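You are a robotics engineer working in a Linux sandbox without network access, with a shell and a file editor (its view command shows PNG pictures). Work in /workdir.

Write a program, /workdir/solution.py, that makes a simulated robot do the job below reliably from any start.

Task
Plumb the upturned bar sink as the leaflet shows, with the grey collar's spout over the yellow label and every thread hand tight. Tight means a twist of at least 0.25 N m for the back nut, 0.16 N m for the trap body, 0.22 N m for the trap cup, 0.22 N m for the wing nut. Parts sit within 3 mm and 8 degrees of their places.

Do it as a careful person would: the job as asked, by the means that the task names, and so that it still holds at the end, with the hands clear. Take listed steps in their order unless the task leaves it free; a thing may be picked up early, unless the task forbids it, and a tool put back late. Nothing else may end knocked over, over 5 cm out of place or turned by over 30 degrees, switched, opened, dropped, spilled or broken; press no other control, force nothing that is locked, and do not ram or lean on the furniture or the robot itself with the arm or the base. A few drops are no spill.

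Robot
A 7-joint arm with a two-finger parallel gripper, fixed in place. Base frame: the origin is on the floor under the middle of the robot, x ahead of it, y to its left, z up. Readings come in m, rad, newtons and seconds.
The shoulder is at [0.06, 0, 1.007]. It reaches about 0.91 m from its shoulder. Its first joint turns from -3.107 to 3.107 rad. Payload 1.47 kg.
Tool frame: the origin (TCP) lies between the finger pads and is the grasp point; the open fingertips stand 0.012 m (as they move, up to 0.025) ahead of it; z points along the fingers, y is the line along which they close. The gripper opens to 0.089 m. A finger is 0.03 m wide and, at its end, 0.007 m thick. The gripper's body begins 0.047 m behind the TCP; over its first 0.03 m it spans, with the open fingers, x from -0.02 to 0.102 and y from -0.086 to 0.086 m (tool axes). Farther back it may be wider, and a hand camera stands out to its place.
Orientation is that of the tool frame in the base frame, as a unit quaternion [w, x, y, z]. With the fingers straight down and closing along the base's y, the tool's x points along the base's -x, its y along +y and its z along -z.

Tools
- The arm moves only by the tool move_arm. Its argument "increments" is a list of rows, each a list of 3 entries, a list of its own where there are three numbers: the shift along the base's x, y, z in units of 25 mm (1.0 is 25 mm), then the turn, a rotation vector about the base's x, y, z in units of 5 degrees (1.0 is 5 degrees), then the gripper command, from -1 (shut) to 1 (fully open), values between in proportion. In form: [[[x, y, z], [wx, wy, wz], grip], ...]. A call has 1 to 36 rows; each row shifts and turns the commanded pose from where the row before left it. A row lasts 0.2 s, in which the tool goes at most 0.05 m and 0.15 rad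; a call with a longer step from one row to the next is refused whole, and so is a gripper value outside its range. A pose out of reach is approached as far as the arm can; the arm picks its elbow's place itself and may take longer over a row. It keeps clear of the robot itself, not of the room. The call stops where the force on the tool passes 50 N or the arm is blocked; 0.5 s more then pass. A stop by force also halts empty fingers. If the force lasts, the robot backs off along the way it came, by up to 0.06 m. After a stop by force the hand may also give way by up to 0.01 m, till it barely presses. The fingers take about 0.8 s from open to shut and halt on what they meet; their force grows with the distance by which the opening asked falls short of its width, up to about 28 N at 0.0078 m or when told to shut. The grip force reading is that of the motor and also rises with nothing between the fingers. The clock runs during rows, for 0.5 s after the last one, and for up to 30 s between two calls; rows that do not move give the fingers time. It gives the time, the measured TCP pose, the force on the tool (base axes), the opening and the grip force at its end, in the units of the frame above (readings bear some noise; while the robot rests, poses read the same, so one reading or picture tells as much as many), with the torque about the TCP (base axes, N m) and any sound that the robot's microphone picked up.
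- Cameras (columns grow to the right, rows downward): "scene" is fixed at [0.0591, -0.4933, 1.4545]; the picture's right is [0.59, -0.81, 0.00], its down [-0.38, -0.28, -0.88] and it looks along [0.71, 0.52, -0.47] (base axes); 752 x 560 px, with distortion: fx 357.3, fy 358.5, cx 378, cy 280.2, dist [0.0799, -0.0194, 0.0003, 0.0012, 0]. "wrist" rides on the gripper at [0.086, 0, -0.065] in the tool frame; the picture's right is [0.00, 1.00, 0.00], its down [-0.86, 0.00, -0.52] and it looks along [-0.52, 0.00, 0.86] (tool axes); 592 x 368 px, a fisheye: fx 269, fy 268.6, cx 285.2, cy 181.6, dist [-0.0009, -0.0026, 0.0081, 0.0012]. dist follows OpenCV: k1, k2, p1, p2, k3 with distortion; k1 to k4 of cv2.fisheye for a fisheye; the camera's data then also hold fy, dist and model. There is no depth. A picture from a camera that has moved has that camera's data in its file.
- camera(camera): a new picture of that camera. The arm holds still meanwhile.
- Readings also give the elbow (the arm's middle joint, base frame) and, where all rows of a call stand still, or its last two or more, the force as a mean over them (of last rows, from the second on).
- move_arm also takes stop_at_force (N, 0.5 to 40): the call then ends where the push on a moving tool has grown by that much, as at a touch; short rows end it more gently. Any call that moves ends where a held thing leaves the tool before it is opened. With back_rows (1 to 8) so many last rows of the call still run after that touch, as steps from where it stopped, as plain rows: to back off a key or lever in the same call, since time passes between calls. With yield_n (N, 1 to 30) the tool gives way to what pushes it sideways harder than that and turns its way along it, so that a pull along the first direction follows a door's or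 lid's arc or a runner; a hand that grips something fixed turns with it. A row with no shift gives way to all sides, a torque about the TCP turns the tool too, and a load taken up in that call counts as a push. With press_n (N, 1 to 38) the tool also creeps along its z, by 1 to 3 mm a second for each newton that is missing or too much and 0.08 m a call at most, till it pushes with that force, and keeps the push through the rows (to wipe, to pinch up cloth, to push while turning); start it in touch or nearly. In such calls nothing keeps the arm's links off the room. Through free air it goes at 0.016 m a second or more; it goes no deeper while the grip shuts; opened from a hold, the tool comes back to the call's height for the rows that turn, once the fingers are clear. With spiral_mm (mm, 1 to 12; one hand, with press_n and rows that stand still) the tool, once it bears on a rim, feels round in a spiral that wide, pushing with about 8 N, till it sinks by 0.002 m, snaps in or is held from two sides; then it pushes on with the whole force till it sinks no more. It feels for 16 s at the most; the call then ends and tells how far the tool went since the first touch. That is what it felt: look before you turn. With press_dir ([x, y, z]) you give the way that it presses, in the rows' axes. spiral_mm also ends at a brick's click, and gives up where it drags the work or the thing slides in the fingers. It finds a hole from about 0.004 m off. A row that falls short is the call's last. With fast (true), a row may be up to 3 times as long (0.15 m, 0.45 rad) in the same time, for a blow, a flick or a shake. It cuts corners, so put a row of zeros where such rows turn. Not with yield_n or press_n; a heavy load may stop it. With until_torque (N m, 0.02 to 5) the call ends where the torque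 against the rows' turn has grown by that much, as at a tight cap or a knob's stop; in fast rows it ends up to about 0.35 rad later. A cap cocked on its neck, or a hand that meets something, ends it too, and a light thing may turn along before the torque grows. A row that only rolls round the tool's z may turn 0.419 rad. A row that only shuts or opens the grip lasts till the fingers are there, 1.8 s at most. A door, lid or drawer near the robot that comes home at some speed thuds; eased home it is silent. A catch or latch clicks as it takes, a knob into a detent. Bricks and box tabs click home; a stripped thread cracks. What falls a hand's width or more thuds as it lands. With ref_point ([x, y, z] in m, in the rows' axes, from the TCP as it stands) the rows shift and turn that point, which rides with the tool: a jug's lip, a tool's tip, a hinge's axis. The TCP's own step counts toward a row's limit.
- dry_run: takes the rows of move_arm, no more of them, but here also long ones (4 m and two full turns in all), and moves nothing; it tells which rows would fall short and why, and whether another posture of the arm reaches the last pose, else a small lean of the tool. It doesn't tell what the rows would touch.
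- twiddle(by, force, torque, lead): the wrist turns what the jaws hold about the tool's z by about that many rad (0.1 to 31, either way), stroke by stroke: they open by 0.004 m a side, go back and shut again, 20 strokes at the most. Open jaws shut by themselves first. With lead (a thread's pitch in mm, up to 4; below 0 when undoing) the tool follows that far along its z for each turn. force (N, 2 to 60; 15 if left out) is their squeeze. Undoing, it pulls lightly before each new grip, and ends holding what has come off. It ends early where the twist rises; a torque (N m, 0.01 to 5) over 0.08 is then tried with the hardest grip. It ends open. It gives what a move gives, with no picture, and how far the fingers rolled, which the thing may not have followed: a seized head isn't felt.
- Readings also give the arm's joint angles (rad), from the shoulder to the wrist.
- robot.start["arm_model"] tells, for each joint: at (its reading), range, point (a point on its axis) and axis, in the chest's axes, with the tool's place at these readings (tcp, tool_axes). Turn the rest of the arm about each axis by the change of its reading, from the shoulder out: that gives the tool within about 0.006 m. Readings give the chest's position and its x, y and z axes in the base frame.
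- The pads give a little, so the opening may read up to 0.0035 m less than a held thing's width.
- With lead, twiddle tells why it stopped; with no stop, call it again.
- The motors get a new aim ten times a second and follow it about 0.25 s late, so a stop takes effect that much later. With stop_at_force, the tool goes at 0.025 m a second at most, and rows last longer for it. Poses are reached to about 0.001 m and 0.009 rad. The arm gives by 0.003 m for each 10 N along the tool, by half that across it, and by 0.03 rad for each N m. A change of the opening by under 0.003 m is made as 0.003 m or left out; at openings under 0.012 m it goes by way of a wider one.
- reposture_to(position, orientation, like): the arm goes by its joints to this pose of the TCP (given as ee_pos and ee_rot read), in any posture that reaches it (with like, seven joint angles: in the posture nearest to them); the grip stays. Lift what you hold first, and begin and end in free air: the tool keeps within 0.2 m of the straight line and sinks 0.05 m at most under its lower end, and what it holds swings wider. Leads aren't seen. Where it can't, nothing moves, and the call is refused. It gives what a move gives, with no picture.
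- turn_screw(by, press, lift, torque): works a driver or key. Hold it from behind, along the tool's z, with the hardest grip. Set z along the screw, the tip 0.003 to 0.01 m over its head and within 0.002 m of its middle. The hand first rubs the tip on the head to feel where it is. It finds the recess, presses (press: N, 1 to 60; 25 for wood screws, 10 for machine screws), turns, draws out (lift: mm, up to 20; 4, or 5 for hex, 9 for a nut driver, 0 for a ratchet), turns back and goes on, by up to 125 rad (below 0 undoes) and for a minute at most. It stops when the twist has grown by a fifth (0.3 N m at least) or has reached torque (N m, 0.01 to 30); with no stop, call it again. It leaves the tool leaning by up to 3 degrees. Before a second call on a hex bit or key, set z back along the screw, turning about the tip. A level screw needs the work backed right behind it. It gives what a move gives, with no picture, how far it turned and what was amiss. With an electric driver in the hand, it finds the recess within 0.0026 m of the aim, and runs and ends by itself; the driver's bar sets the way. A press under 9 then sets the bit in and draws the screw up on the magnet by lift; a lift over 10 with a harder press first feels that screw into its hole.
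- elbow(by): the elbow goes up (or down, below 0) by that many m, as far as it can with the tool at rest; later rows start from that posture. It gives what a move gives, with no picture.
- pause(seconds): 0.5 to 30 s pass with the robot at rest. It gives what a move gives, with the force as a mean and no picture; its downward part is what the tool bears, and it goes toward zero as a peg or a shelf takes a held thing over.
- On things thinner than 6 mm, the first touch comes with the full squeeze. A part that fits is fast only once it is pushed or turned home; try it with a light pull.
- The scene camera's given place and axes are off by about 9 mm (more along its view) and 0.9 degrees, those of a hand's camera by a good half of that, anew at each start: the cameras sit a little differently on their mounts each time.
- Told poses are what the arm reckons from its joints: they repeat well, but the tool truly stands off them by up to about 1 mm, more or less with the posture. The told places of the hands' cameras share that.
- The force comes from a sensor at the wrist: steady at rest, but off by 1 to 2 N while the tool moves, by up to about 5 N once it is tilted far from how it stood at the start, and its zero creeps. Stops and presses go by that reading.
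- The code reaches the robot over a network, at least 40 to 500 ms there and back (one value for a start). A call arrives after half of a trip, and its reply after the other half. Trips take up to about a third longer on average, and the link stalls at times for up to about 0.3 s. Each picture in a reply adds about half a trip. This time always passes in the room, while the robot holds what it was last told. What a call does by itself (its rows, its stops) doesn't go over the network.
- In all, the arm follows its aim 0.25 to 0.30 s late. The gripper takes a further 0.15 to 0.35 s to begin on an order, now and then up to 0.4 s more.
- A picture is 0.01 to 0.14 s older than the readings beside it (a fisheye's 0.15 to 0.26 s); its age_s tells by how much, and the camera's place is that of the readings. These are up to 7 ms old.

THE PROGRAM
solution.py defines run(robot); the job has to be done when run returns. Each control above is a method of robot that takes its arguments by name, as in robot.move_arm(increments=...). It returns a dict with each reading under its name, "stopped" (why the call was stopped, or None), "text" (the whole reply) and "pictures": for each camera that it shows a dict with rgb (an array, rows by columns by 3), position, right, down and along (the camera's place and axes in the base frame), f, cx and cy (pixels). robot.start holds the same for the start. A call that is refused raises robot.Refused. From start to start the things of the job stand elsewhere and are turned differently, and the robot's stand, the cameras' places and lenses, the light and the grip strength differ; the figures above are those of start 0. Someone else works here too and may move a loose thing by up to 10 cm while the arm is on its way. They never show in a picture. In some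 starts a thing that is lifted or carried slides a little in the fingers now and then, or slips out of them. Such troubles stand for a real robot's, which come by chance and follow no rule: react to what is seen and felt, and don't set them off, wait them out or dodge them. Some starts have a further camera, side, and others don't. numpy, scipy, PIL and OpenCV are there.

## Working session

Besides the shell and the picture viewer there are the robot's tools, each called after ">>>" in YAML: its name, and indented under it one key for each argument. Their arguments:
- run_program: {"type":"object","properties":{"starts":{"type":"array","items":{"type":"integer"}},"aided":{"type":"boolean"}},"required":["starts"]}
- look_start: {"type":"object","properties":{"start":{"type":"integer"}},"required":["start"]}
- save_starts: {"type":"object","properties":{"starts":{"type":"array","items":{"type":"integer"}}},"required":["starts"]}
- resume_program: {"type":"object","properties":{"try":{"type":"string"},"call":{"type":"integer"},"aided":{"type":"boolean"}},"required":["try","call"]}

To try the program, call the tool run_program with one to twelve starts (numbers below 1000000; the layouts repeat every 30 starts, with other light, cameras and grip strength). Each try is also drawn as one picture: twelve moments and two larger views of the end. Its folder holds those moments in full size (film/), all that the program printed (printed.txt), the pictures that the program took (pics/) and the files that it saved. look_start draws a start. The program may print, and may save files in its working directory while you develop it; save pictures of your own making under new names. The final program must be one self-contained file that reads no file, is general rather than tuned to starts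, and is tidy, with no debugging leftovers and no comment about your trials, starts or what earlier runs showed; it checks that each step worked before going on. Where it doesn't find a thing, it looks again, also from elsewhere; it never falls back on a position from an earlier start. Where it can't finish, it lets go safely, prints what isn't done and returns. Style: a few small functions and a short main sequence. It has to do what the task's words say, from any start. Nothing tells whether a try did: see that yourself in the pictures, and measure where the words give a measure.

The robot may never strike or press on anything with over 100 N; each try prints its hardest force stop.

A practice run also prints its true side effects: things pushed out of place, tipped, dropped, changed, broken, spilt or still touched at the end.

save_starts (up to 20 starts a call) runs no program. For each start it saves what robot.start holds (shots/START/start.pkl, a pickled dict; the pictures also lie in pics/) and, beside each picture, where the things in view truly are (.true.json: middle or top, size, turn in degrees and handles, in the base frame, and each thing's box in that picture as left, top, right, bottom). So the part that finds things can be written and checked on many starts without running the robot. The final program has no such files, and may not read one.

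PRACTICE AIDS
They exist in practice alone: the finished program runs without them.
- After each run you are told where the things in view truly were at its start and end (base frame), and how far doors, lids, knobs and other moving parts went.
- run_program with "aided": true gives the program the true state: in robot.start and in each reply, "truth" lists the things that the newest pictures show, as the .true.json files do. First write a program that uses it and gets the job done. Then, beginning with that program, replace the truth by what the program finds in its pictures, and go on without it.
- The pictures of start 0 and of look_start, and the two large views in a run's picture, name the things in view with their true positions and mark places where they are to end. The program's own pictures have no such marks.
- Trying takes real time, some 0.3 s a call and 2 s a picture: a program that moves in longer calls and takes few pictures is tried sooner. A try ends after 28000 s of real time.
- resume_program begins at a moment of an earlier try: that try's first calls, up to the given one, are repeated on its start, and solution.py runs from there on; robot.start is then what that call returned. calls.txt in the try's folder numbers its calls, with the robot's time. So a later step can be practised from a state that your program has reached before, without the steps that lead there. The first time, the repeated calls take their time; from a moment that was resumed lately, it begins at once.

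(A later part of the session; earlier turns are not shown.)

```bash
cd /workdir; awk '/took wing/{f=1} /fitted wing/{print; f=0} f' runs/052_start327/log.txt | grep -v "fork_again mov\|fork_again>roll\|survey\|bring" | cut -c1-160
```

```text
## took wing nut  at [0.672  0.0141 0.74  ] yaw 79.8 ERR [0.  0.1 0. ] -0.2 tilt 0
## way sink low=[0.85, 0.84, 0.89] j=[0.0, 0.72, 0.02, 1.6, -0.02, 0.83, -1.36] at [0.5383 0.0913 0.8486] yaw 124.6 ERR [   1.3 -144.7  108.6] -145.4 tilt 0
## way sink j=[-0.08, -0.07, 0.08, -0.05, -0.02, 0.11, 0.02] at [0.5383 0.0913 0.8486] yaw 124.6 ERR [   1.3 -144.7  108.6] -145.4 tilt 0
141 line_up>sight_post camera
## track sink share=0.32 at [0.537  0.2359 0.74  ] yaw -89.4 ERR [ 0.  -0.1  0. ] 0.6 tilt 0
## hold wing nut  at [0.5381 0.0914 0.819 ] yaw 124.4 ERR [ 0.1 -0.6  0. ] -0.6 tilt 0
## plan wing nut share=0.57 shift=[-0.56, 0.31, -0.0] at [0.5387 0.0912 0.819 ] yaw 124.4 ERR [ 0.7 -0.8  0. ] -0.6 tilt 0
142 239.9 line_up mov [0.5377, 0.0915, 0.8283] y2.17 t0 j-1.98 F[0.2, -0.1, 0.0] T0.03 o0.0178 g28.4 
143 241.3 line_up mov [0.5384, 0.0911, 0.8108] y2.17 t0 j-1.98 F[0.1, -0.1, -0.1] T0.02 o0.0178 g27.9 
144 244.2 lower>feel mov [0.5385, 0.091, 0.7938] y2.17 t0 j-1.98 F[-0.5, 0.1, -1.5] T0.01 o0.0178 g28.1 STOP stopped in row 9: the force on the tool changed by 
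145 246.9 roll mov press_n [0.5383, 0.091, 0.7936] y0.97 t0 j-0.85 F[-4.8, -1.5, 4.6] T0.05 o0.0178 g27.7 
146 249.1 let_go>grip mov [0.5382, 0.091, 0.7936] y0.97 t0 j-0.85 F[0.0, -0.1, 0.2] T0.01 o0.0301 g0.0 
## way sink low=[] j=[0.35, 0.33, -0.16, 2.17, 0.09, 0.65, -0.85] at [0.5389 0.0908 0.946 ] yaw -55.0 ERR [   1.9 -145.2  206. ] 35.0 tilt 0
151 look_again>sight_post camera
## track sink share=0.68 at [0.5374 0.2359 0.74  ] yaw -89.4 ERR [ 0.4 -0.1  0. ] 0.6 tilt 0
152 261.5 look_again>sight_post mov [0.539, 0.091, 0.8494] y-0.96 t0 j1.10 F[0.1, 0.0, 0.4] T0.01 o0.0301 g0.1 
153 look_again>sight_post camera
## track sink share=0.57 at [0.5371 0.2364 0.74  ] yaw -89.5 ERR [0.1 0.4 0. ] 0.5 tilt 0
## wings wing nut share=0.61 brass=0.55 at [0.5382 0.0913 0.7643] yaw 57.1 ERR [0.2 0.3 0.3] 0.1 tilt 0
157 268.7 tighten>fork_again>feel mov [0.5383, 0.0915, 0.8029] y0.99 t0 j-0.79 F[0.0, -0.2, 0.3] T0.02 o0.0129 g0.2 
158 272.4 tighten>stroke>roll mov [0.5381, 0.091, 0.8019] y-2.70 t0 j2.67 F[-0.4, 0.1, 0.0] T0.05 o0.0136 g0.5 
159 273.9 tighten>stroke>roll mov [0.538, 0.091, 0.8019] y-2.93 t0 j2.88 F[0.0, 0.0, 0.5] T0.06 o0.0136 g0.9 
## stroke wing nut turned=4.57 twist=0.05
163 280.6 tighten>fork_again>feel mov [0.5389, 0.0915, 0.8026] y0.52 t0 j-0.35 F[0.2, -0.2, 0.2] T0.02 o0.0129 g0.1 
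164 283.9 tighten>stroke>roll mov [0.5384, 0.0914, 0.8022] y-2.74 t0 j2.69 F[0.3, -0.8, 0.3] T0.05 o0.0136 g1.3 
165 285.5 tighten>stroke>roll mov [0.5385, 0.0914, 0.8022] y-2.94 t0 j2.88 F[0.1, -0.4, 0.3] T0.05 o0.0136 g0.6 
## stroke wing nut turned=7.5 twist=0.03
170 293.3 tighten>fork_again>feel mov [0.5385, 0.0916, 0.8007] y0.50 t0 j-0.37 F[-0.1, -0.2, 0.1] T0.02 o0.0129 g0.0 
171 296.9 tighten>stroke>roll mov [0.5379, 0.0912, 0.8003] y-2.77 t0 j2.68 F[0.0, -0.2, 0.1] T0.05 o0.0136 g1.1 
172 298.5 tighten>stroke>roll mov [0.5379, 0.0912, 0.8003] y-2.99 t0 j2.88 F[-0.1, -0.2, 0.4] T0.05 o0.0136 g1.2 
## stroke wing nut turned=10.45 twist=0.02
176 305.0 tighten>fork_again>feel mov [0.5385, 0.0916, 0.8006] y0.45 t0 j-0.32 F[0.0, 0.1, 0.2] T0.02 o0.0129 g0.1 
177 308.3 tighten>stroke>roll mov [0.5382, 0.0912, 0.8004] y-2.77 t0 j2.66 F[-1.8, 0.6, -0.1] T0.05 o0.0133 g0.4 
178 310.2 tighten>stroke>roll mov [0.5382, 0.0912, 0.8013] y-3.01 t0 j2.88 F[-0.2, 0.0, 0.2] T0.03 o0.0136 g1.0 
## stroke wing nut turned=13.34 twist=0.02
182 316.7 tighten>fork_again>feel mov [0.5378, 0.091, 0.8007] y0.43 t0 j-0.33 F[-0.1, -0.2, 0.2] T0.01 o0.0129 g0.1 
183 320.0 tighten>stroke>roll mov [0.5383, 0.0914, 0.8007] y-2.81 t0 j2.67 F[-1.1, 0.4, -0.1] T0.05 o0.0133 g1.1 
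184 321.6 tighten>stroke>roll mov [0.5384, 0.0912, 0.8006] y-3.04 t0 j2.87 F[-0.3, -0.1, 0.1] T0.05 o0.0136 g0.8 
## stroke wing nut turned=16.25 twist=0.04
189 329.1 tighten>fork_again>feel mov [0.5388, 0.0914, 0.7989] y0.41 t0 j-0.31 F[-0.1, -0.2, 0.3] T0.02 o0.0129 g0.1 
190 332.5 tighten>stroke>roll mov [0.5387, 0.0914, 0.7994] y-2.81 t0 j2.63 F[-1.4, 0.7, -0.1] T0.04 o0.0133 g0.9 
191 334.6 tighten>stroke>roll mov [0.5387, 0.0914, 0.7994] y-3.07 t0 j2.87 F[-0.4, -0.8, -0.1] T0.04 o0.0136 g0.7 
## stroke wing nut turned=19.13 twist=0.03
195 341.1 tighten>fork_again>feel mov [0.5383, 0.0912, 0.7993] y0.36 t0 j-0.29 F[0.0, -0.1, 0.4] T0.01 o0.0129 g0.0 
196 344.4 tighten>stroke>roll mov [0.5383, 0.0913, 0.7991] y-2.83 t0 j2.64 F[-1.6, 0.8, 0.0] T0.05 o0.0133 g1.2 
197 345.9 tighten>stroke>roll mov [0.5384, 0.0912, 0.7991] y-3.09 t0 j2.87 F[-0.5, -0.1, 0.1] T0.05 o0.0136 g1.4 
## stroke wing nut turned=21.99 twist=0.03
202 353.3 tighten>fork_again>feel mov [0.5379, 0.0913, 0.7975] y0.35 t0 j-0.30 F[-0.2, 0.1, -0.1] T0.03 o0.0129 g0.1 
203 356.8 tighten>stroke>roll mov [0.538, 0.0913, 0.7976] y-2.85 t0 j2.62 F[0.1, 0.1, 0.5] T0.03 o0.0133 g0.8 
204 358.5 tighten>stroke>roll mov [0.5379, 0.0912, 0.7974] y-3.13 t0 j2.87 F[-0.2, 0.0, 0.1] T0.05 o0.0136 g0.9 
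## stroke wing nut turned=24.86 twist=0.02
208 365.0 tighten>fork_again>feel mov [0.5382, 0.0906, 0.7974] y0.31 t1 j-0.28 F[0.0, -0.1, 0.2] T0.02 o0.0129 g0.1 
209 368.3 tighten>stroke>roll mov [0.5378, 0.091, 0.7984] y-2.87 t0 j2.62 F[-0.4, 0.2, 0.7] T0.04 o0.0136 g1.1 
210 370.1 tighten>stroke>roll mov [0.5377, 0.091, 0.798] y3.13 t0 j2.87 F[0.0, 0.0, 0.1] T0.05 o0.0136 g0.6 
## stroke wing nut turned=27.72 twist=0.03
214 376.5 tighten>fork_again>feel mov [0.538, 0.0908, 0.7979] y0.29 t0 j-0.27 F[0.0, 0.1, 0.2] T0.02 o0.0129 g0.0 
215 379.8 tighten>stroke>roll mov [0.5378, 0.091, 0.7984] y-2.88 t0 j2.61 F[-0.1, -0.1, 0.1] T0.04 o0.0136 g1.7 
216 381.5 tighten>stroke>roll mov [0.5378, 0.091, 0.7984] y3.11 t0 j2.86 F[0.2, -0.2, 0.4] T0.04 o0.0136 g1.1 
## stroke wing nut turned=30.55 twist=0.03
221 389.4 tighten>fork_again>feel mov [0.5377, 0.0908, 0.7965] y0.27 t0 j-0.26 F[0.1, -0.2, 0.0] T0.02 o0.0129 g0.1 
222 392.8 tighten>stroke>roll mov [0.538, 0.0911, 0.7967] y-2.88 t0 j2.59 F[-0.2, -0.3, 0.0] T0.04 o0.0136 g0.7 
223 394.5 tighten>stroke>roll mov [0.5381, 0.0911, 0.7968] y3.09 t0 j2.87 F[0.0, -0.2, 0.1] T0.04 o0.0136 g1.6 
## stroke wing nut turned=33.37 twist=0.03
227 401.0 tighten>fork_again>feel mov [0.5384, 0.0908, 0.7964] y0.25 t0 j-0.24 F[0.2, 0.1, 0.1] T0.03 o0.0129 g0.1 
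228 403.3 tighten>stroke>roll mov [0.5397, 0.0912, 0.8009] y-1.36 t1 j1.23 F[0.0, -0.4, 9.0] T-0.02 o0.0084 g0.1 STOP stopped in row 9: the torque grew by the a
229 404.6 tighten>stroke>roll mov [0.5406, 0.0911, 0.8014] y-1.39 t1 j1.26 F[0.8, -0.4, 8.5] T0.05 o0.0129 g0.0 
230 405.9 tighten>stroke>roll mov [0.5406, 0.0909, 0.8014] y-1.42 t1 j1.28 F[1.1, -0.3, 8.4] T0.05 o0.0129 g0.0 
231 407.2 tighten>stroke>roll mov [0.5406, 0.0908, 0.8014] y-1.45 t1 j1.31 F[1.0, 0.0, 8.6] T0.03 o0.0129 g0.0 
232 408.6 tighten>stroke>roll mov [0.5405, 0.0906, 0.8014] y-1.48 t1 j1.33 F[0.7, 0.0, 8.9] T0.04 o0.0129 g0.1 
233 409.9 tighten>stroke>roll mov [0.5405, 0.0908, 0.8014] y-1.51 t1 j1.36 F[0.7, -1.4, 8.8] T0.04 o0.0129 g0.0 
234 411.2 tighten>stroke>roll mov [0.5405, 0.0907, 0.8014] y-1.54 t1 j1.39 F[0.6, -1.4, 8.9] T0.04 o0.0129 g0.0 
235 415.3 tighten>stroke>roll mov [0.5403, 0.0896, 0.8021] y-2.13 t1 j1.91 F[-0.5, 0.2, 1.1] T0.01 o0.0129 g0.4 STOP stopped in row 11: the torque grew by the a
236 416.6 tighten>stroke>roll mov [0.5403, 0.0896, 0.8021] y-2.16 t1 j1.94 F[0.1, 0.0, 0.3] T0.02 o0.0129 g0.1 
237 417.9 tighten>stroke>roll mov [0.5403, 0.0897, 0.8021] y-2.19 t1 j1.96 F[0.0, 0.1, 0.3] T0.01 o0.0129 g0.0 
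238 419.2 tighten>stroke>roll mov [0.5404, 0.0896, 0.8021] y-2.22 t1 j1.99 F[0.1, -0.1, 0.1] T0.02 o0.0129 g0.1 
239 420.6 tighten>stroke>roll mov [0.5404, 0.0897, 0.8021] y-2.25 t1 j2.02 F[0.3, -0.1, 0.0] T0.01 o0.0129 g0.2 
240 421.9 tighten>stroke>roll mov [0.5404, 0.0897, 0.8021] y-2.28 t1 j2.04 F[0.0, 0.0, 0.1] T0.02 o0.0129 g0.0 
241 423.2 tighten>stroke>roll mov [0.5404, 0.0897, 0.8021] y-2.31 t1 j2.07 F[0.2, 0.0, 0.3] T0.01 o0.0129 g0.0 
242 426.5 tighten>stroke>roll mov [0.5411, 0.0903, 0.8024] y-3.14 t1 j2.82 F[0.1, 0.1, 0.1] T0.02 o0.0129 g0.0 
243 427.7 tighten>stroke>roll mov [0.5411, 0.0898, 0.8025] y3.06 t1 j2.89 F[0.0, 0.0, 0.4] T0.01 o0.0129 g0.0 
## stroke wing nut turned=36.21 twist=0.0
247 434.0 tighten>fork_again>feel mov [0.5384, 0.0917, 0.8021] y0.22 t0 j-0.21 F[-0.7, -0.2, 1.3] T0.01 o0.0129 g0.1 STOP stopped in row 5: the force on the too
249 437.4 tighten>fork_again>feel mov [0.5385, 0.0916, 0.8022] y-0.08 t0 j0.07 F[-0.3, 0.0, 0.9] T0.02 o0.0129 g0.0 STOP stopped in row 5: the force on the tool
251 440.7 tighten>fork_again>feel mov [0.5383, 0.0909, 0.8022] y-0.39 t0 j0.36 F[-0.3, 0.0, 0.6] T0.02 o0.0129 g0.0 STOP stopped in row 5: the force on the tool
253 444.8 tighten>fork_again>feel mov [0.5379, 0.0916, 0.8022] y0.52 t0 j-0.48 F[-0.6, -0.3, 1.1] T0.02 o0.0129 g0.1 STOP stopped in row 5: the force on the too
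255 448.3 tighten>fork_again>feel mov [0.5385, 0.0911, 0.8023] y0.81 t0 j-0.75 F[-0.4, -0.1, 0.6] T0.03 o0.0129 g0.1 STOP stopped in row 5: the force on the too
@@ wing nut: the fingers do not go astride its wings
## way sink low=[] j=[-0.35, 0.12, -0.03, 1.9, 0.01, 0.58, -0.01] at [0.5367 0.0925 0.946 ] yaw -57.6 ERR [  -4.5 -145.4  206. ] 34.4 tilt 0
280 look_again>sight_post camera
## track sink share=0.66 at [0.5413 0.2376 0.74  ] yaw -91.7 ERR [ 0.1 -0.4  0. ] 0.3 tilt 0
281 488.9 look_again>sight_post mov [0.5367, 0.0923, 0.8443] y-1.01 t0 j1.24 F[0.2, -0.2, 0.3] T0.03 o0.0129 g0.0 
282 look_again>sight_post camera
## track sink share=0.56 at [0.5413 0.238  0.74  ] yaw -91.8 ERR [0. 0. 0.] 0.2 tilt 0
## wings wing nut share=0.58 brass=0.61 at [0.5371 0.0925 0.7577] yaw 125.8 ERR [ 0.1 -0.5  0.7] 0.8 tilt 0
286 496.9 tighten>fork_again>feel mov [0.537, 0.0926, 0.7956] y2.20 t0 j-1.80 F[-0.1, 0.0, 0.2] T0.01 o0.0129 g0.1 
287 498.3 tighten>stroke>roll mov [0.537, 0.0924, 0.7955] y1.74 t0 j-1.38 F[-0.1, -1.1, 0.4] T0.25 o0.0109 g7.8 STOP stopped in row 4: the torque grew by the am
288 499.6 tighten>stroke>roll mov [0.5369, 0.0925, 0.7955] y1.72 t0 j-1.36 F[-0.1, -0.3, 0.4] T0.31 o0.0115 g8.8 
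289 500.9 tighten>stroke>roll mov [0.5369, 0.0926, 0.7956] y1.69 t0 j-1.33 F[-0.2, 0.1, 0.2] T0.37 o0.0123 g10.8 
## stroke wing nut turned=36.38 twist=0.35
290 502.0 tighten>roll mov [0.5369, 0.0925, 0.7956] y1.98 t0 j-1.60 F[0.1, 0.1, 0.2] T0.03 o0.0129 g0.2 STOP stopped in row 1: the held thing left the tool; the
291 note camera
## fitted wing nut  bar sink [0.54, 0.203, 0.818] -92.0 0 | wing nut [0.537, 0.093, 0.767] 112.0 0 t=502.0 n=291
```

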